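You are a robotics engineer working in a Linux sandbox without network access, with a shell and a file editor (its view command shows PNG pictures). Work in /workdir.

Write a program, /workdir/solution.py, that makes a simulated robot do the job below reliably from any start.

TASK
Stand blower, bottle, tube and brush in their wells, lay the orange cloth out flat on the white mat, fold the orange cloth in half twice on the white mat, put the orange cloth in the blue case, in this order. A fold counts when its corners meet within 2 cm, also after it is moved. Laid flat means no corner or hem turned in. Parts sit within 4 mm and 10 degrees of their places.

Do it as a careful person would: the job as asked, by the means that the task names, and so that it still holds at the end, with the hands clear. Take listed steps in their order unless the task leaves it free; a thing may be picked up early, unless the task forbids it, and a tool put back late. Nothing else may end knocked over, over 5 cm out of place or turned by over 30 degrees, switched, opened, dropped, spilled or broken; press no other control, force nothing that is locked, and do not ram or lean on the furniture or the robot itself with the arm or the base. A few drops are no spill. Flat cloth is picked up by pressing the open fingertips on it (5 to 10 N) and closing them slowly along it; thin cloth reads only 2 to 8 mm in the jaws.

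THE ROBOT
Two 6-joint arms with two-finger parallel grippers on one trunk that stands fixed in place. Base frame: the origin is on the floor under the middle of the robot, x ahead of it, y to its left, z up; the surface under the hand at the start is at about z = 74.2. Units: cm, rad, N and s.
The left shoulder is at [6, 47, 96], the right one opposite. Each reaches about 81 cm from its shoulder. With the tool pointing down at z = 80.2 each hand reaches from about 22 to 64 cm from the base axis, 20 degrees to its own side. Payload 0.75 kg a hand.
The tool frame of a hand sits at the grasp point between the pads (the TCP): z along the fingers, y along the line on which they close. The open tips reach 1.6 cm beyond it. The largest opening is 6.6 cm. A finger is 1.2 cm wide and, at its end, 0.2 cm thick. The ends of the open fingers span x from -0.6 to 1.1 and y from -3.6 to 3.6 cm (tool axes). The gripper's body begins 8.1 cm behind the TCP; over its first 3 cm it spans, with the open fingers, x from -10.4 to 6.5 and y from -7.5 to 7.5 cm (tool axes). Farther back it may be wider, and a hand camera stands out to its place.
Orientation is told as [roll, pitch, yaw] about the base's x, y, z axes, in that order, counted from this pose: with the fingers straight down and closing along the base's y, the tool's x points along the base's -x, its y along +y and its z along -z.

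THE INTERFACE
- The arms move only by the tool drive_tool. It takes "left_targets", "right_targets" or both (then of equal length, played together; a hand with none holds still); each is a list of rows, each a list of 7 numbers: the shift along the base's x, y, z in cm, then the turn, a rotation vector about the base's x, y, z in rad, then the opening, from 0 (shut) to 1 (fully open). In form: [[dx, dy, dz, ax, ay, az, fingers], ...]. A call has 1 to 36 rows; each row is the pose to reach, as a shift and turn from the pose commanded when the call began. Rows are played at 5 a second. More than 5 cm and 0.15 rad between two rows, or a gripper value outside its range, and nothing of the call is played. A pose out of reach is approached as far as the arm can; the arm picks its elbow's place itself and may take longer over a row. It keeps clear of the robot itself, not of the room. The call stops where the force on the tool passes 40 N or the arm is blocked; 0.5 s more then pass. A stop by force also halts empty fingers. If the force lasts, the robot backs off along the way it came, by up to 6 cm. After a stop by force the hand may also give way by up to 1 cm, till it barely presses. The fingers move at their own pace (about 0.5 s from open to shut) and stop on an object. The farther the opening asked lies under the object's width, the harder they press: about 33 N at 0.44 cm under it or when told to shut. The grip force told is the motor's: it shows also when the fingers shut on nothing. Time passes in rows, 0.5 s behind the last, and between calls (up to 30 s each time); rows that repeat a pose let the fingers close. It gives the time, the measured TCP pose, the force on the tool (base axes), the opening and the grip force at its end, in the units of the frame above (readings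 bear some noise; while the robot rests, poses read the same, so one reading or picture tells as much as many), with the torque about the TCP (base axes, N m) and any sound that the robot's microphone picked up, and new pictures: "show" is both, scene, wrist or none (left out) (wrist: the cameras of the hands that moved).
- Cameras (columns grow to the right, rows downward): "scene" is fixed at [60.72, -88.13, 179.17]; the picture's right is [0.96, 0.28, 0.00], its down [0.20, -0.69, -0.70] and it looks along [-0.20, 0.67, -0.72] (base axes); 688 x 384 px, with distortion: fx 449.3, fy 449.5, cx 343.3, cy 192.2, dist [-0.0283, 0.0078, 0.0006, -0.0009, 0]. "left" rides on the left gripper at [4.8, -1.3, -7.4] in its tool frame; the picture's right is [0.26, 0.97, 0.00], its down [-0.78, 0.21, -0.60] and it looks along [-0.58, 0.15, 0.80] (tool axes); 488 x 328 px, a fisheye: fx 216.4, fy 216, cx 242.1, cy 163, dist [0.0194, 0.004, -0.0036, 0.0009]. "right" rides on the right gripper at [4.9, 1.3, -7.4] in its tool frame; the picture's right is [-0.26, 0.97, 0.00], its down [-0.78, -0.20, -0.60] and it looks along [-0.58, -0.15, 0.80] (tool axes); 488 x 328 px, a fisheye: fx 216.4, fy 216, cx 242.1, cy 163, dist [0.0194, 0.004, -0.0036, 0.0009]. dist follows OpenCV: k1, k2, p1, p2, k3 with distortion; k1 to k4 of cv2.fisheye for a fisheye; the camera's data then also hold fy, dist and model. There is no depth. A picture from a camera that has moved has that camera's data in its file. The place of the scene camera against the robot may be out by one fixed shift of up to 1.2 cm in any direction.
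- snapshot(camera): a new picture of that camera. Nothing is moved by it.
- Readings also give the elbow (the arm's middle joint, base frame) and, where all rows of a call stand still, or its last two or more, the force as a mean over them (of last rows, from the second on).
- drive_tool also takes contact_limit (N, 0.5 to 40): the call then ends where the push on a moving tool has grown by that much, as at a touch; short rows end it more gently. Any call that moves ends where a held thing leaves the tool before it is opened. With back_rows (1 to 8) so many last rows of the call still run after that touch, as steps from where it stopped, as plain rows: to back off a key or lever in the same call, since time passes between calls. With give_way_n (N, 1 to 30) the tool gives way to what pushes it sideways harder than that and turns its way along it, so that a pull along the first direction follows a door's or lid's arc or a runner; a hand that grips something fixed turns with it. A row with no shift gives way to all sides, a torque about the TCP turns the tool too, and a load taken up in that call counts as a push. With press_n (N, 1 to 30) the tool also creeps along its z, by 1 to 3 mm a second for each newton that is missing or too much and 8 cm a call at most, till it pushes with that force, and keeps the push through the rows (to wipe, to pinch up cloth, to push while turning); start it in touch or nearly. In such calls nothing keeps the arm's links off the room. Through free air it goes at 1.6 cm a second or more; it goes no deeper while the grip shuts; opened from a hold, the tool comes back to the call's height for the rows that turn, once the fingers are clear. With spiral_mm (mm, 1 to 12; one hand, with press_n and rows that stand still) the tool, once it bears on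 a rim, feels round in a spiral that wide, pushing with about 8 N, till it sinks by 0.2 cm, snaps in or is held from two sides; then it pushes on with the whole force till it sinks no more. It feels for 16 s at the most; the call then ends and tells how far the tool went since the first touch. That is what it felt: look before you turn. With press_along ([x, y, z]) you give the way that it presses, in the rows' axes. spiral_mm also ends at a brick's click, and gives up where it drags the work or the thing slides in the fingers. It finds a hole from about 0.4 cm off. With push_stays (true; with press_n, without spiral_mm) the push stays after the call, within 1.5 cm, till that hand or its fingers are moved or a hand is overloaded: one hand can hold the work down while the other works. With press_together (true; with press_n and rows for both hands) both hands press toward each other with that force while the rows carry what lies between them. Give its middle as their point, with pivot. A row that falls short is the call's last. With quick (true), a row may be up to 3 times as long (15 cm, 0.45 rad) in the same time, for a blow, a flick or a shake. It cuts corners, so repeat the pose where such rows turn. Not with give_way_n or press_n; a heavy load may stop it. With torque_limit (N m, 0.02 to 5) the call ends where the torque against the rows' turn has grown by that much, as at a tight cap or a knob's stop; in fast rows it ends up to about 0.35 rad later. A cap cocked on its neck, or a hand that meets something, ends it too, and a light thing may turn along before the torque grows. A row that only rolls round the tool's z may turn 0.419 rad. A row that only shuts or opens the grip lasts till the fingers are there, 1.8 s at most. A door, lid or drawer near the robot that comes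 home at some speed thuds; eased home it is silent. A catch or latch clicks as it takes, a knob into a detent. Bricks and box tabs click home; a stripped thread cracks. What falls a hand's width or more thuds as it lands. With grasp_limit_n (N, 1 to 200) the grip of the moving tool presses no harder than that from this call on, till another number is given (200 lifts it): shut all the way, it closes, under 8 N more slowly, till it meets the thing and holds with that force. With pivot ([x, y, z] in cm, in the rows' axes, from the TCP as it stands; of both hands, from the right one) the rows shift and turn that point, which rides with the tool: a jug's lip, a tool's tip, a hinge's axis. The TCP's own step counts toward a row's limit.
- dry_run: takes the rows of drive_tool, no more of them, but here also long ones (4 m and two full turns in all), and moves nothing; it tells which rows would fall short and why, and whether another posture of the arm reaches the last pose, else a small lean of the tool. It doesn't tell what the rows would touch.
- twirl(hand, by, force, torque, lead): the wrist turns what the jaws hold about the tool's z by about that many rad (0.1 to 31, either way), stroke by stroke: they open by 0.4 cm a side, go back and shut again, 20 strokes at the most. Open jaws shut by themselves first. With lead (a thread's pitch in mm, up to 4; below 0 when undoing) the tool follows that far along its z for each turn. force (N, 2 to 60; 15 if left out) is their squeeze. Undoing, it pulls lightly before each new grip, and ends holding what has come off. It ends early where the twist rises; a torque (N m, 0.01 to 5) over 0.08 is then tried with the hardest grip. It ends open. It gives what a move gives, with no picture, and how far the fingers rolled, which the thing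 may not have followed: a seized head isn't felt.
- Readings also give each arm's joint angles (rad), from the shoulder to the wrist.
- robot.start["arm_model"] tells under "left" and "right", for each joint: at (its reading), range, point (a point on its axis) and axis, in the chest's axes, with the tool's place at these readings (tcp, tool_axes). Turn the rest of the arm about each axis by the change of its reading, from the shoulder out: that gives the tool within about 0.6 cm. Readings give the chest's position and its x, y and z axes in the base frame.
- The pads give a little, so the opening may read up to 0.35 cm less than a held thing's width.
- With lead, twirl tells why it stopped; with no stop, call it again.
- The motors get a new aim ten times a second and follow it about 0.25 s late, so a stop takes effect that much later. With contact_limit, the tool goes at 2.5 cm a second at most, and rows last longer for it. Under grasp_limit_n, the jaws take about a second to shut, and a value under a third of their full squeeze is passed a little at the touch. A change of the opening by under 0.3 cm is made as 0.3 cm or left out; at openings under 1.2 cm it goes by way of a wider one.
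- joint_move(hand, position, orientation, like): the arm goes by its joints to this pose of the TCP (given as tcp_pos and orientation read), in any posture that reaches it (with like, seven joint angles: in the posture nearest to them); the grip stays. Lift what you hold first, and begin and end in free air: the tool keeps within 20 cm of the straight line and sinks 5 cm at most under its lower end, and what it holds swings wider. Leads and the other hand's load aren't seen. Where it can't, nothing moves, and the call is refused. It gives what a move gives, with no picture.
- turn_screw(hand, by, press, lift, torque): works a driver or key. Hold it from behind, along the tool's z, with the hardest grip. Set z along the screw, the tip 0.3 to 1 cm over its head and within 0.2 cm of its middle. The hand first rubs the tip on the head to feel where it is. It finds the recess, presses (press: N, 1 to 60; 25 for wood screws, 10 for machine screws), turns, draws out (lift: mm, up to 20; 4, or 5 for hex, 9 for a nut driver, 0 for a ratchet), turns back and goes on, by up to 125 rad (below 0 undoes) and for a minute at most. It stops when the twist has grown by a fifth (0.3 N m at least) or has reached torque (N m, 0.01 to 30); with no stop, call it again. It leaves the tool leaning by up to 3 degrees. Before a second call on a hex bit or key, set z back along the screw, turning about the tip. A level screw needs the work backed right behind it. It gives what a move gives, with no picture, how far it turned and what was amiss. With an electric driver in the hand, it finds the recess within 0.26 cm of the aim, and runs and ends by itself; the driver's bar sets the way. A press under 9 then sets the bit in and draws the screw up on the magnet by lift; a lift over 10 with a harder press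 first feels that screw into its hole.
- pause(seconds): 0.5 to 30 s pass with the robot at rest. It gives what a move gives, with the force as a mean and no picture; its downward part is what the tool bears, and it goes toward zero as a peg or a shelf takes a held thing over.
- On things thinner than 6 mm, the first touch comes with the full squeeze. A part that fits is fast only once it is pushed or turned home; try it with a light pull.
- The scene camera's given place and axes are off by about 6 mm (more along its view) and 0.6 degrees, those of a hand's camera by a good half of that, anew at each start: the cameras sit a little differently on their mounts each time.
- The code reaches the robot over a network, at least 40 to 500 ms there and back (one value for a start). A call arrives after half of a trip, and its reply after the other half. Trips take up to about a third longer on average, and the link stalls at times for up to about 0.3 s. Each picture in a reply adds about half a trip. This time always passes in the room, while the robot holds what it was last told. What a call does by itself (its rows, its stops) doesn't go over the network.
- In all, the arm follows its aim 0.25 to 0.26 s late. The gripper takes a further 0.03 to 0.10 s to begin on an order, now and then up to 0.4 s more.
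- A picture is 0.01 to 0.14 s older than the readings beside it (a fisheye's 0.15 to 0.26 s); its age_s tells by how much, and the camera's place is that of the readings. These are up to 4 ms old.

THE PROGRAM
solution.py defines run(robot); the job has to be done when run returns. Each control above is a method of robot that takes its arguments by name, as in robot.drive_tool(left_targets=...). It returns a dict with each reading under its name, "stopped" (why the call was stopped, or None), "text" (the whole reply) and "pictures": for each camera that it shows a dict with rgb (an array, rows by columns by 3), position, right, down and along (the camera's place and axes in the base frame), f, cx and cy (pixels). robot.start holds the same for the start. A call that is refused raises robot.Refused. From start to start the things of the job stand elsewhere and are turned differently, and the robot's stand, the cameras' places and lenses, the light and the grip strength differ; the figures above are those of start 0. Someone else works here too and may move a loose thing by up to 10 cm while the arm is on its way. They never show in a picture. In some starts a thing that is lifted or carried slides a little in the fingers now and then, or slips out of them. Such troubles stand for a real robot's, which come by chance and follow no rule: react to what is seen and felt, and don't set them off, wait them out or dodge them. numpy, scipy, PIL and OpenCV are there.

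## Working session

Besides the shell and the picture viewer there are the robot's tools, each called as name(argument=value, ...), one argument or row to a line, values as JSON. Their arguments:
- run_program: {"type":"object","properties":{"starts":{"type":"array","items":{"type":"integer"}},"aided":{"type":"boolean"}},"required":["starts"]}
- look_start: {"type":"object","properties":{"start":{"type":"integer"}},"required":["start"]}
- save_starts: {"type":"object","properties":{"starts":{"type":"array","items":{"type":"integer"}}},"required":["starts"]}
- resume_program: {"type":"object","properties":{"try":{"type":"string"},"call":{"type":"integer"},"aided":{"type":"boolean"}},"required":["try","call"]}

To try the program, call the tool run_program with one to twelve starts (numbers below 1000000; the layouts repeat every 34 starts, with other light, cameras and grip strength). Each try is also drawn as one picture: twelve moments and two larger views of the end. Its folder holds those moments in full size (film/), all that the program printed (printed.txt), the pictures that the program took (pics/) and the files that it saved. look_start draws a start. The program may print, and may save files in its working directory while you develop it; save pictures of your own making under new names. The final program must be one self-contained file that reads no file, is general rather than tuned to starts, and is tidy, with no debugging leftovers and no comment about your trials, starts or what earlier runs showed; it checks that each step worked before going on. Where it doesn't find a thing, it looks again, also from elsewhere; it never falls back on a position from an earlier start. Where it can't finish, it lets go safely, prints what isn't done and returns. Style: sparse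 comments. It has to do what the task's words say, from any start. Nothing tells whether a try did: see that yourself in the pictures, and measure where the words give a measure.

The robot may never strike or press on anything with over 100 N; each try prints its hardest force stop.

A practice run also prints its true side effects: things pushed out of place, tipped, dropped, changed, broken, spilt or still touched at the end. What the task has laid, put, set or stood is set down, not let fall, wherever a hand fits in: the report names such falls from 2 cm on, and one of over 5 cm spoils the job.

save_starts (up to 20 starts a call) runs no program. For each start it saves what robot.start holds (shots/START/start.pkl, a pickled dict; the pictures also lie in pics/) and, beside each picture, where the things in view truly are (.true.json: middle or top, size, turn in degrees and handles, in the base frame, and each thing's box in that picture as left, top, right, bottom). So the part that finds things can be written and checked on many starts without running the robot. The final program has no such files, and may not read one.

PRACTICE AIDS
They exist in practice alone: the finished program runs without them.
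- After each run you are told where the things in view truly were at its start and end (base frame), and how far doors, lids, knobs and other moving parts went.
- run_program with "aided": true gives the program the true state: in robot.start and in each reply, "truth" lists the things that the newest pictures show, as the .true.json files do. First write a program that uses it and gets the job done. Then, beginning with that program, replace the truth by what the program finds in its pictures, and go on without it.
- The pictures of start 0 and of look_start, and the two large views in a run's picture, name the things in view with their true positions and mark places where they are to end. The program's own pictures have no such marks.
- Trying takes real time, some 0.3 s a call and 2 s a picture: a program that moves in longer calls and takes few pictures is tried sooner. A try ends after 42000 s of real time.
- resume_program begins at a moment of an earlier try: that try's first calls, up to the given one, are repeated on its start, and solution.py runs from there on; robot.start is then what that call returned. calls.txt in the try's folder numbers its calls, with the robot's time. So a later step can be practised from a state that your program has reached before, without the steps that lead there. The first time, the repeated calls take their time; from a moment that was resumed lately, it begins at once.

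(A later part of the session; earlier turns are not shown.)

run_program(
  starts=[102,103,104,106,107,108,109,110,111,112,113,120],
  aided=true,
)

```text
start 102: the program ran to its end; ended at 1244 s after 714 calls; force stops 0; side effects: none; picture: runs/139_start102/film.png
truly, at the start (base frame, cm): black air blower middle [65.6, 45.7, 79.4], turned 156.0 degrees; white spray bottle middle [43.7, 34.6, 79.1], turned 158.0 degrees; yellow swab tube middle [55.5, 31.4, 78.2], turned -164.0 degrees; red keyboard brush middle [66.5, 27.3, 78.6], turned -63.0 degrees; orange cloth middle [32.6, 43.6, 76.3], its own corners [[28.3, 41.3, 74.1], [35.9, 35.1, 74.1], [29.0, 40.6, 77.2], [35.3, 56.1, 74.1]], 22% lying open; white mat top [43.5, 6.0, 74.2], turned -90.0 degrees; blue case top [37.0, -27.5, 74.4], turned -90.0 degrees; blue case middle [40.3, -27.5, 75.5], turned -90.0 degrees
truly, at the end (base frame, cm): black air blower middle [51.7, -19.4, 79.8], turned 79.0 degrees; white spray bottle middle [51.5, -25.7, 79.5], turned 106.0 degrees; yellow swab tube middle [51.5, -31.3, 78.6], turned 154.0 degrees; red keyboard brush middle [51.6, -36.1, 79.0], turned -116.0 degrees; orange cloth middle [41.4, 5.9, 74.5], its own corners [[27.4, 21.6, 74.3], [55.7, 18.9, 74.9], [54.1, -9.8, 74.3], [27.2, -7.1, 75.2]], 95% lying open; white mat top [43.5, 6.0, 74.2], turned -90.0 degrees; blue case top [36.9, -27.5, 74.4], turned -90.0 degrees; blue case middle [40.2, -27.5, 75.5], turned -90.0 degrees; silver upright middle [33.5, -75.0, 77.0], turned -90.0 degrees
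CHECKPOINT packed t 467.9
FAILED the cloth does not come right

start 103: the program ran to its end; ended at 937 s after 538 calls; force stops 0; side effects: none; picture: runs/139_start103/film.png
truly, at the start (base frame, cm): black air blower middle [44.8, 33.2, 79.4], turned -48.0 degrees; white spray bottle middle [61.9, 18.7, 79.1], turned 99.0 degrees; yellow swab tube middle [59.5, 29.5, 78.2], turned -56.0 degrees; red keyboard brush middle [47.5, 23.5, 78.6], turned -104.0 degrees; orange cloth middle [27.5, 35.3, 76.0], its own corners [[22.1, 35.2, 74.1], [24.6, 24.2, 75.1], [25.7, 30.3, 82.1], [35.4, 47.2, 74.1]], 26% lying open; white mat top [38.5, 1.0, 74.2], turned -90.0 degrees; blue case top [32.0, -32.5, 74.4], turned -90.0 degrees; blue case middle [35.3, -32.5, 75.5], turned -90.0 degrees
truly, at the end (base frame, cm): black air blower middle [46.5, -24.6, 79.8], turned -123.0 degrees; white spray bottle middle [46.5, -30.7, 79.5], turned 24.0 degrees; yellow swab tube middle [46.6, -36.2, 78.6], turned -109.0 degrees; red keyboard brush middle [46.7, -41.2, 79.0], turned -122.0 degrees; orange cloth middle [36.3, 1.2, 74.4], its own corners [[23.1, 10.2, 74.3], [22.1, -13.7, 74.3], [51.7, -12.9, 74.4], [47.2, 14.0, 74.3]], 95% lying open; white mat top [38.5, 1.0, 74.2], turned -90.0 degrees; blue case top [32.0, -32.5, 74.4], turned -90.0 degrees; blue case middle [35.3, -32.5, 75.5], turned -90.0 degrees
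CHECKPOINT packed t 429.7
FAILED the cloth does not come right

start 104: the program ran to its end; ended at 1348 s after 701 calls; force stops 0; side effects: none; picture: runs/139_start104/film.png
truly, at the start (base frame, cm): black air blower middle [49.0, 38.4, 79.4], turned 19.0 degrees; white spray bottle middle [58.1, 30.5, 79.1], turned -9.0 degrees; yellow swab tube middle [67.8, 41.5, 78.2], turned 89.0 degrees; red keyboard brush middle [53.5, 25.6, 78.6], turned -78.0 degrees; orange cloth middle [36.6, 37.8, 76.1], its own corners [[31.3, 38.4, 74.1], [38.5, 34.3, 74.1], [30.5, 37.4, 77.1], [36.3, 51.3, 74.2]], 24% lying open; white mat top [48.5, 1.0, 74.2], turned -90.0 degrees; blue case top [42.0, -32.5, 74.4], turned -90.0 degrees; blue case middle [45.2, -32.5, 75.5], turned -90.0 degrees
truly, at the end (base frame, cm): black air blower middle [56.6, -24.5, 79.8], turned -63.0 degrees; white spray bottle middle [56.7, -30.6, 79.5], turned -85.0 degrees; yellow swab tube middle [56.8, -36.0, 78.6], turned 64.0 degrees; red keyboard brush middle [56.9, -41.1, 79.0], turned -93.0 degrees; orange cloth middle [59.7, 4.8, 75.0], its own corners [[51.0, -9.4, 74.3], [61.8, -5.0, 74.5], [57.2, 19.6, 75.6], [52.2, 16.7, 74.3]], 38% lying open; white mat top [48.5, 1.0, 74.2], turned -90.0 degrees; blue case top [42.1, -32.5, 74.4], turned -89.0 degrees; blue case middle [45.4, -32.5, 75.5], turned -89.0 degrees
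CHECKPOINT packed t 436.2
FAILED the cloth does not come right

start 106: the program ran to its end; ended at 1309 s after 780 calls; force stops 0; side effects: none; picture: runs/139_start106/film.png
truly, at the start (base frame, cm): black air blower middle [58.8, 35.6, 79.4], turned 15.0 degrees; white spray bottle middle [49.9, 33.5, 79.1], turned 9.0 degrees; yellow swab tube middle [44.8, 40.1, 78.2], turned -30.0 degrees; red keyboard brush middle [44.7, 31.4, 78.6], turned -119.0 degrees; orange cloth middle [32.2, 38.5, 76.4], its own corners [[27.3, 38.0, 74.1], [32.6, 30.0, 74.1], [26.3, 38.6, 79.2], [36.7, 52.0, 74.1]], 22% lying open; white mat top [43.5, 6.0, 74.2], turned -90.0 degrees; blue case top [37.0, -27.5, 74.4], turned -90.0 degrees; blue case middle [40.2, -27.5, 75.5], turned -90.0 degrees
truly, at the end (base frame, cm): black air blower middle [52.0, -19.5, 79.8], turned -47.0 degrees; white spray bottle middle [52.0, -25.8, 79.5], turned -62.0 degrees; yellow swab tube middle [52.1, -31.3, 78.6], turned -74.0 degrees; red keyboard brush middle [52.3, -36.3, 79.0], turned -144.0 degrees; orange cloth middle [45.3, 3.9, 74.4], its own corners [[28.7, 16.1, 74.7], [57.6, 20.2, 74.3], [61.6, -8.1, 74.3], [33.8, -12.6, 75.8]], 97% lying open; white mat top [43.5, 6.0, 74.2], turned -90.0 degrees; blue case top [37.5, -27.9, 74.4], turned -89.0 degrees; blue case middle [40.7, -27.8, 75.5], turned -89.0 degrees; silver upright middle [33.5, -75.0, 77.0], turned -90.0 degrees
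CHECKPOINT packed t 617.3
FAILED the cloth does not come right

start 107: the program ran to its end; ended at 1480 s after 730 calls; force stops 0; side effects: none; picture: runs/139_start107/film.png
truly, at the start (base frame, cm): black air blower middle [55.2, 43.6, 79.4], turned 135.0 degrees; white spray bottle middle [69.9, 26.8, 79.1], turned -60.0 degrees; yellow swab tube middle [57.9, 32.6, 78.2], turned -130.0 degrees; red keyboard brush middle [50.6, 28.3, 78.6], turned -66.0 degrees; orange cloth middle [39.5, 38.6, 76.0], its own corners [[35.8, 38.1, 74.1], [41.4, 30.2, 74.1], [33.8, 33.8, 79.6], [42.9, 54.0, 74.3]], 21% lying open; white mat top [48.5, 1.0, 74.2], turned -90.0 degrees; blue case top [42.0, -32.5, 74.4], turned -90.0 degrees; blue case middle [45.3, -32.5, 75.5], turned -90.0 degrees
truly, at the end (base frame, cm): black air blower middle [56.5, -24.6, 79.8], turned 42.0 degrees; white spray bottle middle [56.5, -30.9, 79.5], turned -148.0 degrees; yellow swab tube middle [56.7, -36.3, 78.6], turned -179.0 degrees; red keyboard brush middle [56.8, -41.2, 79.0], turned -87.0 degrees; orange cloth middle [39.7, 7.7, 75.2], its own corners [[45.5, -6.6, 74.3], [37.8, 5.7, 74.3], [39.9, 25.9, 74.3], [44.8, 12.1, 74.4]], 36% lying open; white mat top [48.5, 1.0, 74.2], turned -90.0 degrees; blue case top [42.0, -32.7, 74.4], turned -90.0 degrees; blue case middle [45.3, -32.6, 75.5], turned -90.0 degrees
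CHECKPOINT packed t 510.8
FAILED the cloth does not come right

start 108: the program ran to its end; ended at 753 s after 467 calls; force stops 0; side effects: none; picture: runs/139_start108/film.png
truly, at the start (base frame, cm): black air blower middle [63.5, 34.0, 79.4], turned -30.0 degrees; white spray bottle middle [49.1, 32.0, 79.1], turned -36.0 degrees; yellow swab tube middle [64.6, 25.9, 78.2], turned -49.0 degrees; red keyboard brush middle [57.1, 25.7, 78.6], turned -119.0 degrees; orange cloth middle [35.4, 34.2, 76.2], its own corners [[31.5, 34.1, 74.1], [36.0, 26.4, 74.1], [29.7, 33.0, 76.8], [44.0, 45.1, 74.1]], 21% lying open; white mat top [48.5, 1.0, 74.2], turned -90.0 degrees; blue case top [42.0, -32.5, 74.4], turned -90.0 degrees; blue case middle [45.2, -32.5, 75.5], turned -90.0 degrees
truly, at the end (base frame, cm): black air blower middle [56.8, -24.4, 79.8], turned -105.0 degrees; white spray bottle middle [56.7, -30.6, 79.5], turned -90.0 degrees; yellow swab tube middle [56.5, -36.2, 78.6], turned -16.0 degrees; red keyboard brush middle [56.6, -41.1, 79.0], turned -148.0 degrees; orange cloth middle [41.7, -32.8, 75.0], its own corners [[35.8, -40.0, 74.7], [38.7, -36.2, 77.7], [38.5, -39.8, 76.1], [35.0, -40.4, 74.6]], 26% lying open; white mat top [48.5, 1.0, 74.2], turned -90.0 degrees; blue case top [42.0, -32.5, 74.4], turned -90.0 degrees; blue case middle [45.2, -32.5, 75.5], turned -90.0 degrees
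CHECKPOINT packed t 393.8

start 109: the program ran to its end; ended at 1147 s after 669 calls; force stops 0; side effects: none; picture: runs/139_start109/film.png
truly, at the start (base frame, cm): black air blower middle [64.9, 31.4, 79.4], turned 55.0 degrees; white spray bottle middle [53.2, 41.0, 79.1], turned -81.0 degrees; yellow swab tube middle [52.5, 34.7, 78.2], turned 155.0 degrees; red keyboard brush middle [63.9, 23.5, 78.6], turned -105.0 degrees; orange cloth middle [36.8, 34.0, 76.3], its own corners [[33.2, 31.9, 74.1], [42.0, 28.0, 74.1], [33.8, 29.3, 75.8], [34.7, 47.9, 74.1]], 20% lying open; white mat top [48.5, 1.0, 74.2], turned -90.0 degrees; blue case top [42.0, -32.5, 74.4], turned -90.0 degrees; blue case middle [45.2, -32.5, 75.5], turned -90.0 degrees
truly, at the end (base frame, cm): black air blower middle [56.5, -24.6, 79.8], turned 3.0 degrees; white spray bottle middle [56.6, -30.6, 79.5], turned -98.0 degrees; yellow swab tube middle [56.5, -36.1, 78.6], turned 111.0 degrees; red keyboard brush middle [56.6, -41.1, 79.0], turned -123.0 degrees; orange cloth middle [46.5, 1.6, 74.4], its own corners [[33.0, -14.2, 74.3], [31.8, 15.0, 74.4], [60.0, 16.5, 75.5], [59.5, -9.2, 74.3]], 96% lying open; white mat top [48.5, 1.0, 74.2], turned -90.0 degrees; blue case top [42.0, -32.5, 74.4], turned -90.0 degrees; blue case middle [45.2, -32.5, 75.5], turned -90.0 degrees
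CHECKPOINT packed t 439.7
FAILED the cloth does not come right

start 110: the program ran to its end; ended at 1214 s after 687 calls; force stops 0; side effects: none; picture: runs/139_start110/film.png
truly, at the start (base frame, cm): black air blower middle [67.6, 28.7, 79.4], turned 131.0 degrees; white spray bottle middle [64.6, 47.8, 79.1], turned -101.0 degrees; yellow swab tube middle [46.2, 27.8, 78.2], turned -69.0 degrees; red keyboard brush middle [51.1, 28.2, 78.6], turned -107.0 degrees; orange cloth middle [33.9, 39.8, 76.3], its own corners [[30.4, 37.3, 74.1], [38.2, 29.8, 74.1], [37.1, 31.6, 80.7], [34.5, 53.1, 74.3]], 24% lying open; white mat top [48.5, 1.0, 74.2], turned -90.0 degrees; blue case top [42.0, -32.5, 74.4], turned -90.0 degrees; blue case middle [45.2, -32.5, 75.5], turned -90.0 degrees
truly, at the end (base frame, cm): black air blower middle [56.7, -24.4, 79.8], turned 68.0 degrees; white spray bottle middle [56.6, -30.7, 79.5], turned -166.0 degrees; yellow swab tube middle [56.5, -36.2, 78.6], turned -81.0 degrees; red keyboard brush middle [56.7, -41.2, 79.0], turned -130.0 degrees; orange cloth middle [49.4, 4.2, 74.5], its own corners [[61.9, -11.3, 75.4], [64.4, 17.4, 74.3], [37.0, 20.0, 75.1], [39.1, -7.1, 75.4]], 89% lying open; white mat top [48.5, 1.0, 74.2], turned -90.0 degrees; blue case top [42.0, -32.5, 74.4], turned -90.0 degrees; blue case middle [45.3, -32.5, 75.5], turned -90.0 degrees
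CHECKPOINT packed t 435.1
FAILED the cloth does not come right

start 111: the program ran to its end; ended at 1260 s after 698 calls; force stops 0; side effects: none; picture: runs/139_start111/film.png
truly, at the start (base frame, cm): black air blower middle [73.4, 34.9, 79.4], turned -119.0 degrees; white spray bottle middle [65.8, 33.4, 79.1], turned -158.0 degrees; yellow swab tube middle [54.4, 34.3, 78.2], turned 53.0 degrees; red keyboard brush middle [60.9, 26.7, 78.6], turned -108.0 degrees; orange cloth middle [39.5, 37.3, 75.9], its own corners [[36.7, 34.4, 74.1], [45.0, 31.1, 74.1], [37.3, 32.0, 74.7], [36.1, 50.3, 74.2]], 21% lying open; white mat top [53.5, 1.0, 74.2], turned -90.0 degrees; blue case top [47.0, -32.5, 74.4], turned -90.0 degrees
truly, at the end (base frame, cm): black air blower middle [61.8, -24.5, 79.8], turned 166.0 degrees; white spray bottle middle [61.7, -30.7, 79.5], turned 176.0 degrees; yellow swab tube middle [61.7, -36.2, 78.6], turned 21.0 degrees; red keyboard brush middle [61.7, -41.2, 79.0], turned -125.0 degrees; orange cloth middle [51.5, 1.3, 74.4], its own corners [[64.2, -14.1, 75.0], [65.9, 14.1, 76.0], [39.6, 16.2, 74.3], [36.9, -12.5, 74.8]], 94% lying open; white mat top [53.5, 1.0, 74.2], turned -90.0 degrees; blue case top [47.0, -32.5, 74.4], turned -90.0 degrees; blue case middle [50.3, -32.5, 75.5], turned -90.0 degrees
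CHECKPOINT packed t 468.4
FAILED the cloth does not come right

start 112: the program ran to its end; ended at 904 s after 479 calls; force stops 0; side effects: none; picture: runs/139_start112/film.png
truly, at the start (base frame, cm): black air blower middle [55.4, 32.6, 79.4], turned 137.0 degrees; white spray bottle middle [56.9, 50.2, 79.1], turned 174.0 degrees; yellow swab tube middle [59.0, 44.4, 78.2], turned -40.0 degrees; red keyboard brush middle [51.6, 25.9, 78.6], turned -113.0 degrees; orange cloth middle [39.0, 39.9, 76.7], its own corners [[35.0, 37.1, 74.1], [42.5, 32.9, 74.7], [34.0, 35.6, 77.4], [43.5, 51.6, 74.1]], 19% lying open; white mat top [48.5, 1.0, 74.2], turned -90.0 degrees; blue case top [42.0, -32.5, 74.4], turned -90.0 degrees; blue case middle [45.2, -32.5, 75.5], turned -90.0 degrees
truly, at the end (base frame, cm): black air blower middle [56.5, -24.5, 79.8], turned 116.0 degrees; white spray bottle middle [56.8, -30.7, 79.5], turned 160.0 degrees; yellow swab tube middle [56.7, -36.2, 78.6], turned -95.0 degrees; red keyboard brush middle [56.7, -41.2, 79.0], turned -157.0 degrees; orange cloth middle [40.9, -32.1, 74.9], its own corners [[35.6, -38.3, 76.7], [36.4, -41.0, 75.1], [36.7, -40.9, 75.1], [36.7, -39.7, 74.5]], 26% lying open; white mat top [48.5, 1.0, 74.2], turned -90.0 degrees; blue case top [42.0, -32.5, 74.4], turned -90.0 degrees; blue case middle [45.3, -32.5, 75.5], turned -90.0 degrees
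CHECKPOINT packed t 481.8

start 113: the program ran to its end; ended at 1301 s after 673 calls; force stops 1, the hardest at 83 N; side effects: none; picture: runs/139_start113/film.png
truly, at the start (base frame, cm): black air blower middle [50.8, 37.4, 79.4], turned 82.0 degrees; white spray bottle middle [41.2, 37.7, 79.1], turned -117.0 degrees; yellow swab tube middle [63.8, 16.2, 78.2], turned 152.0 degrees; red keyboard brush middle [37.5, 31.1, 78.6], turned -117.0 degrees; orange cloth middle [25.6, 38.3, 76.0], its own corners [[20.0, 36.7, 74.2], [24.9, 27.9, 74.1], [21.6, 40.2, 76.6], [26.1, 51.6, 74.1]], 22% lying open; white mat top [38.5, 6.0, 74.2], turned -90.0 degrees; blue case top [32.0, -27.5, 74.4], turned -90.0 degrees; blue case middle [35.3, -27.5, 75.5], turned -90.0 degrees
truly, at the end (base frame, cm): black air blower middle [46.7, -19.6, 79.8], turned 1.0 degrees; white spray bottle middle [46.6, -25.8, 79.5], turned 159.0 degrees; yellow swab tube middle [46.7, -31.2, 78.6], turned 80.0 degrees; red keyboard brush middle [46.7, -36.1, 79.0], turned -143.0 degrees; orange cloth middle [38.8, 7.3, 74.5], its own corners [[24.5, -7.5, 74.9], [26.7, 20.7, 75.3], [51.8, 22.9, 75.8], [52.8, -5.2, 74.7]], 90% lying open; white mat top [38.5, 6.0, 74.2], turned -90.0 degrees; blue case top [32.0, -27.5, 74.4], turned -90.0 degrees; blue case middle [35.3, -27.5, 75.5], turned -90.0 degrees; silver upright middle [28.5, -75.0, 77.0], turned -90.0 degrees
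CHECKPOINT packed t 457.1
FAILED the cloth does not come right

start 120: the program ran to its end; ended at 1027 s after 629 calls; force stops 0; side effects: none; picture: runs/139_start120/film.png
truly, at the start (base frame, cm): black air blower middle [43.0, 38.0, 79.4], turned 105.0 degrees; white spray bottle middle [55.1, 36.8, 79.1], turned 38.0 degrees; yellow swab tube middle [45.3, 46.8, 78.2], turned 92.0 degrees; red keyboard brush middle [37.6, 35.6, 78.6], turned -68.0 degrees; orange cloth middle [25.6, 47.8, 76.0], its own corners [[22.5, 44.8, 74.1], [29.2, 38.8, 74.1], [20.9, 43.3, 77.3], [30.2, 59.4, 74.1]], 21% lying open; white mat top [38.5, 11.0, 74.2], turned -90.0 degrees; blue case top [32.0, -22.5, 74.4], turned -90.0 degrees; blue case middle [35.2, -22.5, 75.5], turned -90.0 degrees
truly, at the end (base frame, cm): black air blower middle [46.5, -14.6, 79.8], turned 39.0 degrees; white spray bottle middle [46.7, -20.7, 79.5], turned -25.0 degrees; yellow swab tube middle [46.5, -26.1, 78.6], turned 27.0 degrees; red keyboard brush middle [46.6, -31.1, 79.0], turned -93.0 degrees; orange cloth middle [39.1, 10.2, 74.4], its own corners [[23.9, 23.0, 75.3], [26.0, -5.1, 74.3], [53.8, -3.7, 74.6], [52.7, 25.6, 74.3]], 95% lying open; white mat top [38.5, 11.0, 74.2], turned -90.0 degrees; blue case top [32.0, -22.5, 74.4], turned -90.0 degrees; blue case middle [35.2, -22.5, 75.5], turned -90.0 degrees; silver upright middle [28.5, -70.0, 77.0], turned -90.0 degrees; black cross rail middle [41.0, -70.0, 79.1], turned 0.0 degrees
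CHECKPOINT packed t 388.9
FAILED the cloth does not come right
```

```bash
cd /workdir && cat > steps.py <<'EOF'
import sys,glob,re
for d in sorted(sum([glob.glob(f'runs/{a}*') for a in sys.argv[1:]],[])):
    out=[];last=''
    for l in open(d+'/log.txt'):
        if l.startswith('SEEN') and 'area' in l:
            m=re.match(r'SEEN (\d+) \S+ area (\d+) \w+ (?:\(([\d.]+))?',l); last=f"{m[1]}:{m[2]}"+(f"/{m[3][1:]}" if m[3] else '')
        elif l.startswith('STEP'): out.append(last+{'spread_once':'S','smooth':'m','first_fold':' F1','crease':' Cr','second_fold':' F2','stow':' ST'}.get(l.split()[1],' '+l.split()[1]))
        elif l.startswith('LOST'): out[-1]+='!'+re.sub(r'.*(slipped|not come|reach|where it|stayed).*',r'\1',l.strip())[:8]
        elif re.match(r'  (FOLDED|STOWED)',l): out[-1]+='='+(re.search(r'max ([\d.]+)',l) or '??')[1]
        elif l.startswith(('STOP','DONE','FAILED')): out.append('['+l.strip()[:40]+']')
    print(d[5:],' '.join(out))
EOF
python3 steps.py 139
```

```text
139_start102 [STOP 284 stopped in row 3 (right hand): ] 0:188/.22S 1:322/.4S!not come 2:331/.4S 3:444/.53S!not come 4:450/.54S 5:800/.93m 6:820/.95m 7:833/.98S 8:817/.95m 9:818/.94m 10:820/.95m 11:829/.96m 12:840/.97 F1 13:433/.49 Cr 14:423/.51 F2=3.7 15:220/.28 ST=2.6 16:238/.26S [STOP 588 stopped in row 4 (right hand): ] [STOP 589 stopped in row 3 (right hand): ] 17:141/.18S 18:313/.39S 19:349/.42S 20:375/.45S 21:377/.46S [FAILED Traceback (most recent call last)]
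139_start103 0:218/.26S 1:293/.37S 2:411/.51S 3:744/.89S 4:779/.94m 5:765/.92m 6:768/.92m 7:754/.91m!where it 8:754/.91m 9:753/.91m 10:754/.91m 11:736/.89S 12:726/.87S 13:796/.95m 14:810/.97m 15:810/.97m 16:817/.0m 17:814/.0m 18:814/.98S 19:787/.95m 20:785/.95m 21:786/.95m [FAILED Traceback (most recent call last)]
139_start104 [STOP 196 stopped in row 3 (right hand): ] 0:198/.24S!not come 1:224/.26S 2:334/.41S 3:550/.64S 4:398/.5S 5:775/.91m 6:840/.98m 7:841/.98m 8:844/.99 F1 9:429/.5 Cr 10:426/.52 F2=9.1 11:190/.23S 12:202/.26S 13:211/.28S 14:296/.37S 15:350/.44S 16:187/.25S 17:199/.26S 18:209/.27S 19:298/.37S 20:300/.36S 21:294/.35S [FAILED Traceback (most recent call last)]
139_start106 [STOP 292 stopped in row 3 (right hand): ] [STOP 393 stopped in row 3 (right hand): ] 0:182/.22S 1:357/.44S!not come 2:373/.46S!not come 3:369/.46S 4:445/.53S 5:749/.88S 6:813/.95m 7:832/.98m 8:838/.98m 9:846/.99m 10:848/.99 F1 11:428/.5 Cr 12:429/.49 F2=2.8 13:206/.25S 14:210/.27S 15:360/.43S 16:358/.45S 17:473/.57S 18:795/.94m 19:797/.94m 20:809/.95m 21:807/.95m [FAILED Traceback (most recent call last)]
139_start107 [STOP 196 stopped in row 3 (right hand): ] [STOP 208 stopped in row 3 (right hand): ] 0:172/.21S 1:275/.35S 2:341/.41S 3:317/.4S 4:325/.41S 5:774/.9m 6:837/.98S 7:841/.97m 8:842/.97m 9:846/.98 F1 [STOP 474 stopped in row 5 (left hand): t] 10:438/.51 Cr 11:429/.51 F2=4.2 12:225/.28S 13:377/.46S!not come 14:373/.46S!not come 15:367/.45S!not come 16:364/.45S 17:332/.41S 18:383/.45S 19:308/.36S 20:254/.33S 21:247/.31S [FAILED Traceback (most recent call last)]
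139_start108 0:170/.21S 1:338/.42S 2:596/.72S 3:797/.94m 4:828/.97m 5:826/.99m 6:835/.99m 7:824/.97 F1 8:425/.5 Cr 9:418/.51 F2=5.3 10:213/.26 ST=6.4 [DONE 752.7 [467]]
139_start109 [STOP 265 stopped in row 3 (right hand): ] 0:179/.2S 1:300/.37S 2:323/.38S 3:298/.36S 4:793/.92m 5:821/.96m 6:824/.97m 7:830/.96m 8:833/.97 F1 9:428/.51 Cr 10:427/.5 F2=5.0 11:212/.28S 12:189/.25S 13:313/.39S 14:302/.38S 15:825/.96m 16:833/.98m 17:828/.96m 18:835/.96m 19:836/.98S 20:817/.96m 21:816/.96m [FAILED Traceback (most recent call last)]
139_start110 [STOP 208 stopped in row 3 (right hand): ] 0:204/.24S 1:437/.53S 2:583/.69S 3:754/.89m 4:780/.91m 5:798/.94m 6:807/.94m 7:822/.97m 8:824/.97 F1 9:422/.5 Cr 10:422/.51 F2=3.7 11:209/.27 ST=3.2 12:245/.28S 13:136/.19S 14:266/.34S 15:333/.41S!not come 16:344/.43S 17:418/.52S 18:510/.6S 19:740/.88S 20:669/.78S 21:757/.89m!where it [FAILED Traceback (most recent call last)]
139_start111 0:173/.21S 1:405/.49S 2:554/.67S 3:599/.71S 4:638/.76S 5:592/.71S 6:582/.7S 7:529/.64S 8:718/.86S 9:741/.89S!not come 10:755/.9m 11:765/.9m 12:758/.91m 13:754/.9m 14:757/.91m 15:763/.91m 16:769/.93S 17:790/.94m 18:792/.94m 19:815/.97S 20:752/.9S 21:734/.89S [FAILED Traceback (most recent call last)]
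139_start112 [STOP 252 stopped in row 3 (right hand): ] 0:153/.19S 1:395/.51S!not come 2:418/.52S!where it 3:420/.52S 4:453/.55S 5:801/.96m!where it 6:793/.96m 7:813/.97m!where it 8:817/.97m 9:815/.97m!where it 10:811/.97 F1 11:411/.5 Cr 12:416/.51 F2=2.8 13:208/.27 ST=3.2 [DONE 903.7 [479]]
139_start113 0:187/.22S 1:373/.46S 2:556/.65S 3:553/.65S 4:542/.64S [STOP 357 stopped in row 14 (right hand):] [STOP 366 stopped in row 5 (left hand): t]!slipped 5:299/.37S 6:279/.35S 7:263/.33S!not come 8:269/.34S 9:335/.4S 10:388/.46S!not come 11:387/.47S 12:465/.56S 13:799/.93m 14:799/.93m 15:799/.93m 16:799/.93m 17:801/.94S 18:678/.8S 19:747/.86m 20:749/.88m 21:750/.88m [FAILED Traceback (most recent call last)]
139_start120 0:180/.21S [STOP 273 stopped in row 5 (left hand): t] 1:288/.36S 2:300/.37S!not come 3:305/.38S 4:267/.33S 5:259/.32S 6:272/.34S 7:443/.53S 8:810/.94m 9:808/.94m 10:817/.96m 11:819/.96m 12:821/.96S 13:769/.9m 14:769/.9m 15:768/.9m 16:786/.92m 17:808/.94S 18:786/.93m 19:799/.94m 20:798/.94m 21:800/.94m [FAILED Traceback (most recent call last)]
```

```bash
cd /workdir && for s in 102 104 106 107 108 109 110 112; do echo == $s; awk '/STEP first_fold/{p=1} /STEP spread_once/{p=0} p' runs/139_start$s/log.txt | grep -E "^  (creased|pinched |down  |FOLDED|raised|in  |STOWED|lean)|shape" | grep -v "pinched mid" | sed -E 's/ \[[0-9.]*, -[0-9.]*\]$//; s/ R \([^)]*\)//; s/ CALL.*//' | cut -c1-170; done
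```

```text
== 102
   shape 1 [14.48 29.21 15.18 29.36] [0.78 0.14 0.38 0.57] 0.17
  creased  0:(-11.4 17.3 0.9) 1:(-9.8 16.8 0.9) 2:(-10.6 -12.1 0.1) 3:(-10.8 -11.5 0.9) max 29.4 [0.0, 0.0] L (2.5 15.6 0.5) top 75.5
   shape 1 [14.15 29.61 14.72 29.15] [0.07 0.18 0.15 0.84] 0.43
  pinched  0:(-10.1 14.8 3.0) 1:(-9.2 14.5 1.1) 2:(-10.8 -12.2 0.1) 3:(-10.8 -11.7 1.1) max 27.2 [0.67, 6.59] L (-5.3 14.1 0.2) top 77.4
  down     0:(-9.6 -9.4 3.2) 1:(-8.7 -8.6 1.7) 2:(-10.8 -12.2 0.1) 3:(-10.8 -11.8 1.0) max 4.5 [0.22, 6.59] L (-4.7 -7.5 1.2) top 79.0
  lean [-0.01 -0.06 -1.  ]
  FOLDED   0:(-9.2 -11.8 1.5) 1:(-8.9 -9.2 1.3) 2:(-10.8 -12.2 0.1) 3:(-10.9 -11.8 0.8) max 3.7 [1.98, 6.59] L (-4.5 -11.9 6.9) top 79.8
   shape 2 [14.1  15.49 15.01 14.85] [0.02 0.21 0.81 0.57] 0.17
  pinched  0:(-8.6 -8.3 3.5) 1:(-7.9 -8.6 1.9) 2:(-7.5 -11.8 0.9) 3:(-8.4 -10.7 3.5) max 4.5 [6.58, 0.72] L (-12.6 31.9 26.6) top 80.1
  raised   0:(-8.9 -7.2 6.8) 1:(-8.6 -5.6 5.6) 2:(-7.2 -8.9 5.1) 3:(-9.5 -7.8 6.6) max 3.6 [6.58, 0.38] L (-12.6 31.9 26.6) top 81.2
  in       0:(-12.5 -39.6 3.2) 1:(-12.0 -38.0 2.4) 2:(-12.3 -40.0 0.3) 3:(-13.2 -40.0 2.7) max 2.9 [6.58, 0.38] L (-12.6 31.9 26.6) top 80.1
  STOWED   0:(-12.5 -40.7 1.5) 1:(-12.5 -38.4 1.7) 2:(-12.6 -39.9 0.3) 3:(-13.7 -40.6 0.9) max 2.6 [6.58, 1.98] L (-12.6 31.9 26.6) top 77.2
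   shape 2 [15.74 15.78 15.23 15.31] [0.14 1.62 0.37 0.29] 0.36
== 104
   shape 1 [14.64 28.62 14.94 29.54] [0.35 0.11 0.31 0.74] 0.24
  creased  0:(-17.5 18.3 0.4) 1:(-17.5 17.7 0.4) 2:(-17.6 -11.7 0.4) 3:(-17.4 -11.1 0.1) max 30.0 [0.0, 0.0] L (-3.7 16.3 0.4) top 75.8
   shape 1 [14.28 29.53 14.54 29.64] [0.2  0.14 0.27 0.44] 0.09
  pinched  0:(-15.4 14.8 2.0) 1:(-14.3 14.8 3.4) 2:(-17.8 -11.6 0.5) 3:(-17.8 -11.2 0.1) max 26.8 [0.23, 6.59] L (-11.8 14.4 0.1) top 77.8
  down     0:(-15.1 -6.8 2.6) 1:(-14.5 -6.9 3.1) 2:(-17.8 -11.6 0.7) 3:(-17.8 -11.2 0.1) max 6.2 [0.23, 6.59] L (-11.1 -7.5 1.4) top 79.1
  lean [-0.   -0.28 -0.96]
  FOLDED   0:(-14.9 -6.8 1.8) 1:(-14.1 -13.9 4.1) 2:(-17.9 -15.3 0.6) 3:(-17.9 -14.9 0.1) max 9.1 [2.03, 6.59] L (-11.2 -11.9 6.9) top 78.6
   shape 2 [14.84 12.98 14.84 12.66] [0.06 0.31 0.4  0.52] 0.14
== 106
   shape 1 [14.74 28.68 14.69 29.5 ] [0.61 0.   0.16 0.64] 0.29
  creased  0:(-11.3 17.9 0.1) 1:(-11.5 17.2 0.8) 2:(-11.0 -11.8 1.1) 3:(-11.0 -11.7 0.8) max 29.7 [0.0, 0.0] L (2.6 15.6 0.5) top 75.4
   shape 1 [14.56 29.59 14.56 29.36] [0.37 0.16 0.25 0.37] 0.14
  pinched  0:(-9.1 15.4 2.9) 1:(-9.2 15.3 3.2) 2:(-11.1 -12.2 1.0) 3:(-11.2 -12.1 0.8) max 27.7 [0.23, 6.55] L (-5.5 13.9 0.1) top 77.4
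  down     0:(-7.4 -6.7 4.7) 1:(-8.9 -7.2 4.1) 2:(-11.0 -12.2 1.1) 3:(-11.2 -12.1 0.8) max 7.7 [0.23, 6.55] L (-4.9 -8.0 1.4) top 78.9
  lean [ 0.   -0.06 -1.  ]
  FOLDED   0:(-10.8 -14.1 0.7) 1:(-9.6 -15.4 0.1) 2:(-11.2 -13.4 0.7) 3:(-11.4 -13.3 0.6) max 2.8 [1.93, 6.55] L (-5.2 -12.0 6.7) top 78.2
   shape 2 [14.47 12.57 14.93 15.63] [ 1.31 -0.21  0.17  0.55] 0.42
== 107
   shape 1 [14.99 29.32 14.79 29.72] [0.72 0.43 0.15 0.41] 0.23
  creased  0:(-16.5 18.6 0.3) 1:(-16.7 18.0 0.2) 2:(-17.1 -11.1 0.1) 3:(-17.3 -10.5 0.9) max 29.7 [0.0, 0.0] L (-3.4 15.9 0.6) top 75.4
   shape 1 [14.72 29.54 14.34 29.55] [0.64 0.25 0.13 0.24] 0.14
  pinched  0:(-14.1 18.8 2.8) 1:(-14.7 18.0 1.4) 2:(-16.9 -9.6 0.1) 3:(-17.1 -8.9 0.9) max 28.7 [0.34, 6.54] L (-10.9 15.8 0.3) top 77.0
  down     0:(-15.8 -5.1 1.0) 1:(-14.7 -5.9 1.4) 2:(-16.9 -9.6 0.1) 3:(-17.1 -9.0 0.9) max 4.7 [0.31, 6.54] L (-10.6 -6.6 1.5) top 80.0
  lean [ 0.01 -0.2  -0.98]
  FOLDED   0:(-15.5 -14.0 0.8) 1:(-15.6 -9.9 0.8) 2:(-16.8 -10.8 0.1) 3:(-17.1 -10.1 0.5) max 4.2 [2.01, 6.54] L (-11.0 -10.1 6.7) top 76.8
   shape 2 [14.96 13.84 14.89 16.95] [1.   0.21 0.75 0.84] 0.78
== 108
   shape 1 [14.73 29.13 14.51 29.25] [0.5  0.37 0.2  0.53] 0.3
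  creased  0:(-15.3 -11.2 0.1) 1:(-13.2 17.0 0.1) 2:(-14.7 17.8 1.2) 3:(-15.7 -11.5 0.2) max 29.3 [0.0, 0.0] L (-1.7 15.3 0.6) top 75.4
   shape 1 [14.31 29.48 14.16 29.35] [0.17 0.18 0.07 0.88] 0.15
  pinched  0:(-15.5 -11.4 0.1) 1:(-10.7 16.6 0.1) 2:(-10.9 16.0 3.2) 3:(-15.8 -11.7 0.2) max 28.8 [0.25, 6.6] L (-8.4 14.2 0.1) top 77.4
  down     0:(-15.5 -11.4 0.1) 1:(-11.1 -5.3 0.6) 2:(-10.4 -7.4 4.2) 3:(-15.8 -11.7 0.2) max 8.0 [0.25, 6.6] L (-9.1 -7.5 1.6) top 78.4
  lean [-0.01 -0.32 -0.95]
  FOLDED   0:(-15.7 -15.1 0.1) 1:(-12.1 -13.4 3.2) 2:(-12.4 -15.9 0.4) 3:(-16.0 -15.4 0.2) max 5.3 [1.93, 6.6] L (-9.2 -11.6 6.4) top 77.4
   shape 2 [15.11 14.51 14.9  13.89] [-0.06  0.58  0.34  0.42] 0.19
  pinched  0:(-12.4 -13.2 2.9) 1:(-10.5 -10.2 1.2) 2:(-10.6 -12.7 2.9) 3:(-12.9 -13.2 3.5) max 4.5 [6.6, 0.6] L (-17.0 37.1 26.5) top 77.9
  raised   0:(-13.1 -10.9 6.0) 1:(-10.7 -7.4 5.8) 2:(-11.0 -9.8 7.3) 3:(-13.9 -11.2 6.2) max 5.0 [6.6, 0.47] L (-17.0 37.1 26.5) top 81.9
  in       0:(-11.4 -40.0 1.8) 1:(-9.4 -36.4 2.5) 2:(-9.6 -39.1 3.6) 3:(-12.0 -40.8 1.7) max 5.2 [6.6, 0.47] L (-17.0 37.1 26.5) top 78.4
  STOWED   0:(-12.7 -41.0 0.5) 1:(-9.8 -37.2 3.5) 2:(-10.0 -40.8 1.9) 3:(-13.5 -41.4 0.4) max 6.4 [6.6, 2.0] L (-17.0 37.1 26.5) top 77.7
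   shape 2 [15.36 15.08 15.02 14.2 ] [0.31 0.9  0.16 0.25] 0.33
== 109
   shape 1 [14.58 28.74 14.9  29.85] [0.55 0.36 0.22 1.  ] 0.33
  creased  0:(-14.9 18.7 0.1) 1:(-15.8 -10.6 0.1) 2:(-15.9 -11.3 0.7) 3:(-15.3 18.1 0.4) max 30.0 [0.0, 0.0] L (-1.8 15.3 0.4) top 75.5
   shape 1 [14.33 29.42 14.64 29.71] [0.24 0.27 0.07 0.83] 0.18
  pinched  0:(-11.9 18.3 0.7) 1:(-15.9 -9.8 0.1) 2:(-15.9 -10.4 0.6) 3:(-13.0 18.0 2.3) max 29.0 [0.35, 6.61] L (-10.0 15.6 -0.1) top 76.9
  down     0:(-12.3 -5.1 2.2) 1:(-15.9 -9.8 0.1) 2:(-15.9 -10.4 0.7) 3:(-11.7 -4.2 2.9) max 7.8 [0.35, 6.61] L (-9.0 -6.7 1.4) top 78.3
  lean [-0.   -0.25 -0.97]
  FOLDED   0:(-12.0 -11.9 2.4) 1:(-16.2 -10.6 0.1) 2:(-16.1 -11.4 0.5) 3:(-13.7 -14.2 0.1) max 5.0 [1.96, 6.61] L (-9.6 -10.8 6.3) top 78.1
   shape 2 [14.52 13.3  14.93 16.69] [2.45 0.07 0.58 0.26] 1.76
== 110
   shape 1 [14.32 28.63 14.84 29.39] [0.57 0.21 0.12 0.87] 0.36
  creased  0:(-16.9 -11.5 0.1) 1:(-16.7 17.8 0.1) 2:(-16.6 17.9 0.3) 3:(-17.1 -11.1 0.7) max 29.4 [0.0, 0.0] L (-3.6 15.6 0.5) top 75.2
   shape 1 [14.26 29.33 14.68 29.1 ] [0.26 0.19 0.27 0.45] 0.11
  pinched  0:(-17.1 -11.6 0.1) 1:(-14.2 16.0 0.9) 2:(-14.5 17.0 0.1) 3:(-17.2 -11.3 0.7) max 28.7 [0.23, 6.6] L (-10.8 13.7 0.1) top 76.1
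  down     0:(-17.2 -11.6 0.1) 1:(-14.5 -6.7 0.9) 2:(-15.2 -6.4 0.9) 3:(-17.2 -11.3 1.1) max 5.7 [0.23, 6.6] L (-10.3 -7.8 1.1) top 77.0
  lean [-0.   -0.29 -0.96]
  FOLDED   0:(-17.2 -11.6 0.1) 1:(-14.5 -11.7 0.9) 2:(-14.5 -12.8 2.3) 3:(-17.3 -11.3 1.0) max 3.7 [2.02, 6.6] L (-10.6 -12.3 7.3) top 78.3
   shape 2 [14.32 14.15 15.16 14.21] [0.67 0.06 0.53 0.43] 0.38
  pinched  0:(-13.9 -11.4 0.9) 1:(-12.9 -7.9 3.9) 2:(-11.8 -8.2 4.8) 3:(-14.3 -10.9 1.3) max 5.5 [6.59, 0.36] L (-18.2 36.9 26.6) top 79.0
  raised   0:(-15.0 -7.9 6.0) 1:(-13.4 -5.1 8.4) 2:(-12.4 -5.7 9.3) 3:(-15.2 -7.3 4.6) max 5.7 [6.59, 0.36] L (-18.2 36.9 26.6) top 83.5
  in       0:(-11.8 -40.0 0.3) 1:(-9.8 -38.0 4.6) 2:(-8.8 -38.7 5.3) 3:(-11.4 -39.9 0.7) max 6.0 [6.59, 0.36] L (-18.2 36.9 26.6) top 79.5
  STOWED   0:(-12.2 -40.0 0.3) 1:(-11.0 -40.6 1.9) 2:(-10.5 -42.0 2.2) 3:(-12.5 -40.4 0.4) max 3.2 [6.59, 1.92] L (-18.2 36.9 26.6) top 76.8
   shape 2 [15.79 14.87 15.04 17.04] [ 1.6  -0.27 -0.06  0.5 ] 0.95
== 112
   shape 1 [14.41 28.87 14.37 28.83] [0.4  0.18 0.17 0.49] 0.65
  creased  0:(-15.8 17.9 0.1) 1:(-15.8 18.1 0.5) 2:(-16.4 -11.0 0.8) 3:(-15.9 -10.7 0.1) max 29.1 [0.0, 0.0] L (-2.6 15.4 0.5) top 75.6
   shape 1 [14.34 29.61 14.26 28.85] [0.21 0.22 0.23 0.29] 0.35
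  pinched  0:(-13.3 17.5 0.5) 1:(-13.0 16.9 2.6) 2:(-16.5 -11.3 0.6) 3:(-16.2 -11.1 0.1) max 29.0 [0.31, 6.61] L (-9.2 14.1 0.1) top 76.8
  down     0:(-15.3 -5.8 1.0) 1:(-14.7 -3.8 1.2) 2:(-16.3 -11.8 1.1) 3:(-16.1 -11.6 0.2) max 8.2 [0.31, 6.61] L (-10.3 -6.6 0.7) top 77.1
  lean [-0.02 -0.24 -0.97]
  FOLDED   0:(-15.3 -10.3 2.3) 1:(-16.2 -12.0 0.6) 2:(-16.4 -11.9 0.6) 3:(-16.2 -11.7 0.1) max 2.8 [1.98, 6.61] L (-10.1 -11.4 6.7) top 76.5
   shape 2 [14.35 14.28 14.65 14.39] [0.22 0.22 0.27 0.39] 0.09
  pinched  0:(-14.7 -7.4 3.1) 1:(-13.5 -10.2 4.4) 2:(-12.6 -10.1 3.5) 3:(-11.9 -11.0 1.8) max 4.7 [6.57, 0.38] L (-17.6 37.0 26.6) top 78.6
  raised   0:(-15.0 -4.5 8.1) 1:(-14.3 -7.3 8.7) 2:(-13.4 -6.5 8.2) 3:(-12.3 -7.9 5.6) max 5.0 [6.57, 0.38] L (-17.6 37.0 26.6) top 83.0
  in       0:(-12.7 -37.6 4.0) 1:(-12.0 -40.0 4.7) 2:(-10.9 -39.9 3.8) 3:(-10.5 -40.4 0.3) max 5.1 [6.57, 0.38] L (-17.7 37.0 26.6) top 78.9
  STOWED   0:(-12.9 -39.3 2.5) 1:(-12.1 -42.0 0.9) 2:(-11.8 -41.9 0.9) 3:(-11.8 -40.7 0.3) max 3.2 [6.57, 1.94] L (-17.7 37.0 26.6) top 76.9
   shape 2 [14.57 14.94 15.31 15.55] [ 0.4  -0.09  0.45  0.71] 0.45
```

```bash
cd /workdir && cat > t17.py <<'EOF'
from lib import *
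import sys,glob
ims=[]; size,half,cols=map(int,sys.argv[1].split(','))
for a in sys.argv[2:]:
    r,ii=a.split(':'); d=glob.glob(f"runs/{r.replace('_','_start')}")[0]
    for i in ii.split(','):
        n=load(f'{d}/note{int(i):02d}'); ims.append(draw_note(n,0,size,half,label=r[4:]+':'+i))
sheet(ims,'v/a.png',cols)
EOF
python3 t17.py 300,19,6 139_102:12,14,15 139_104:8,10,11 139_106:10,12,13 139_107:9,11,12 139_108:7,9,10 139_109:8,10,11 139_110:8,10,11 139_112:10,12,13
```

```text
(no output)
```

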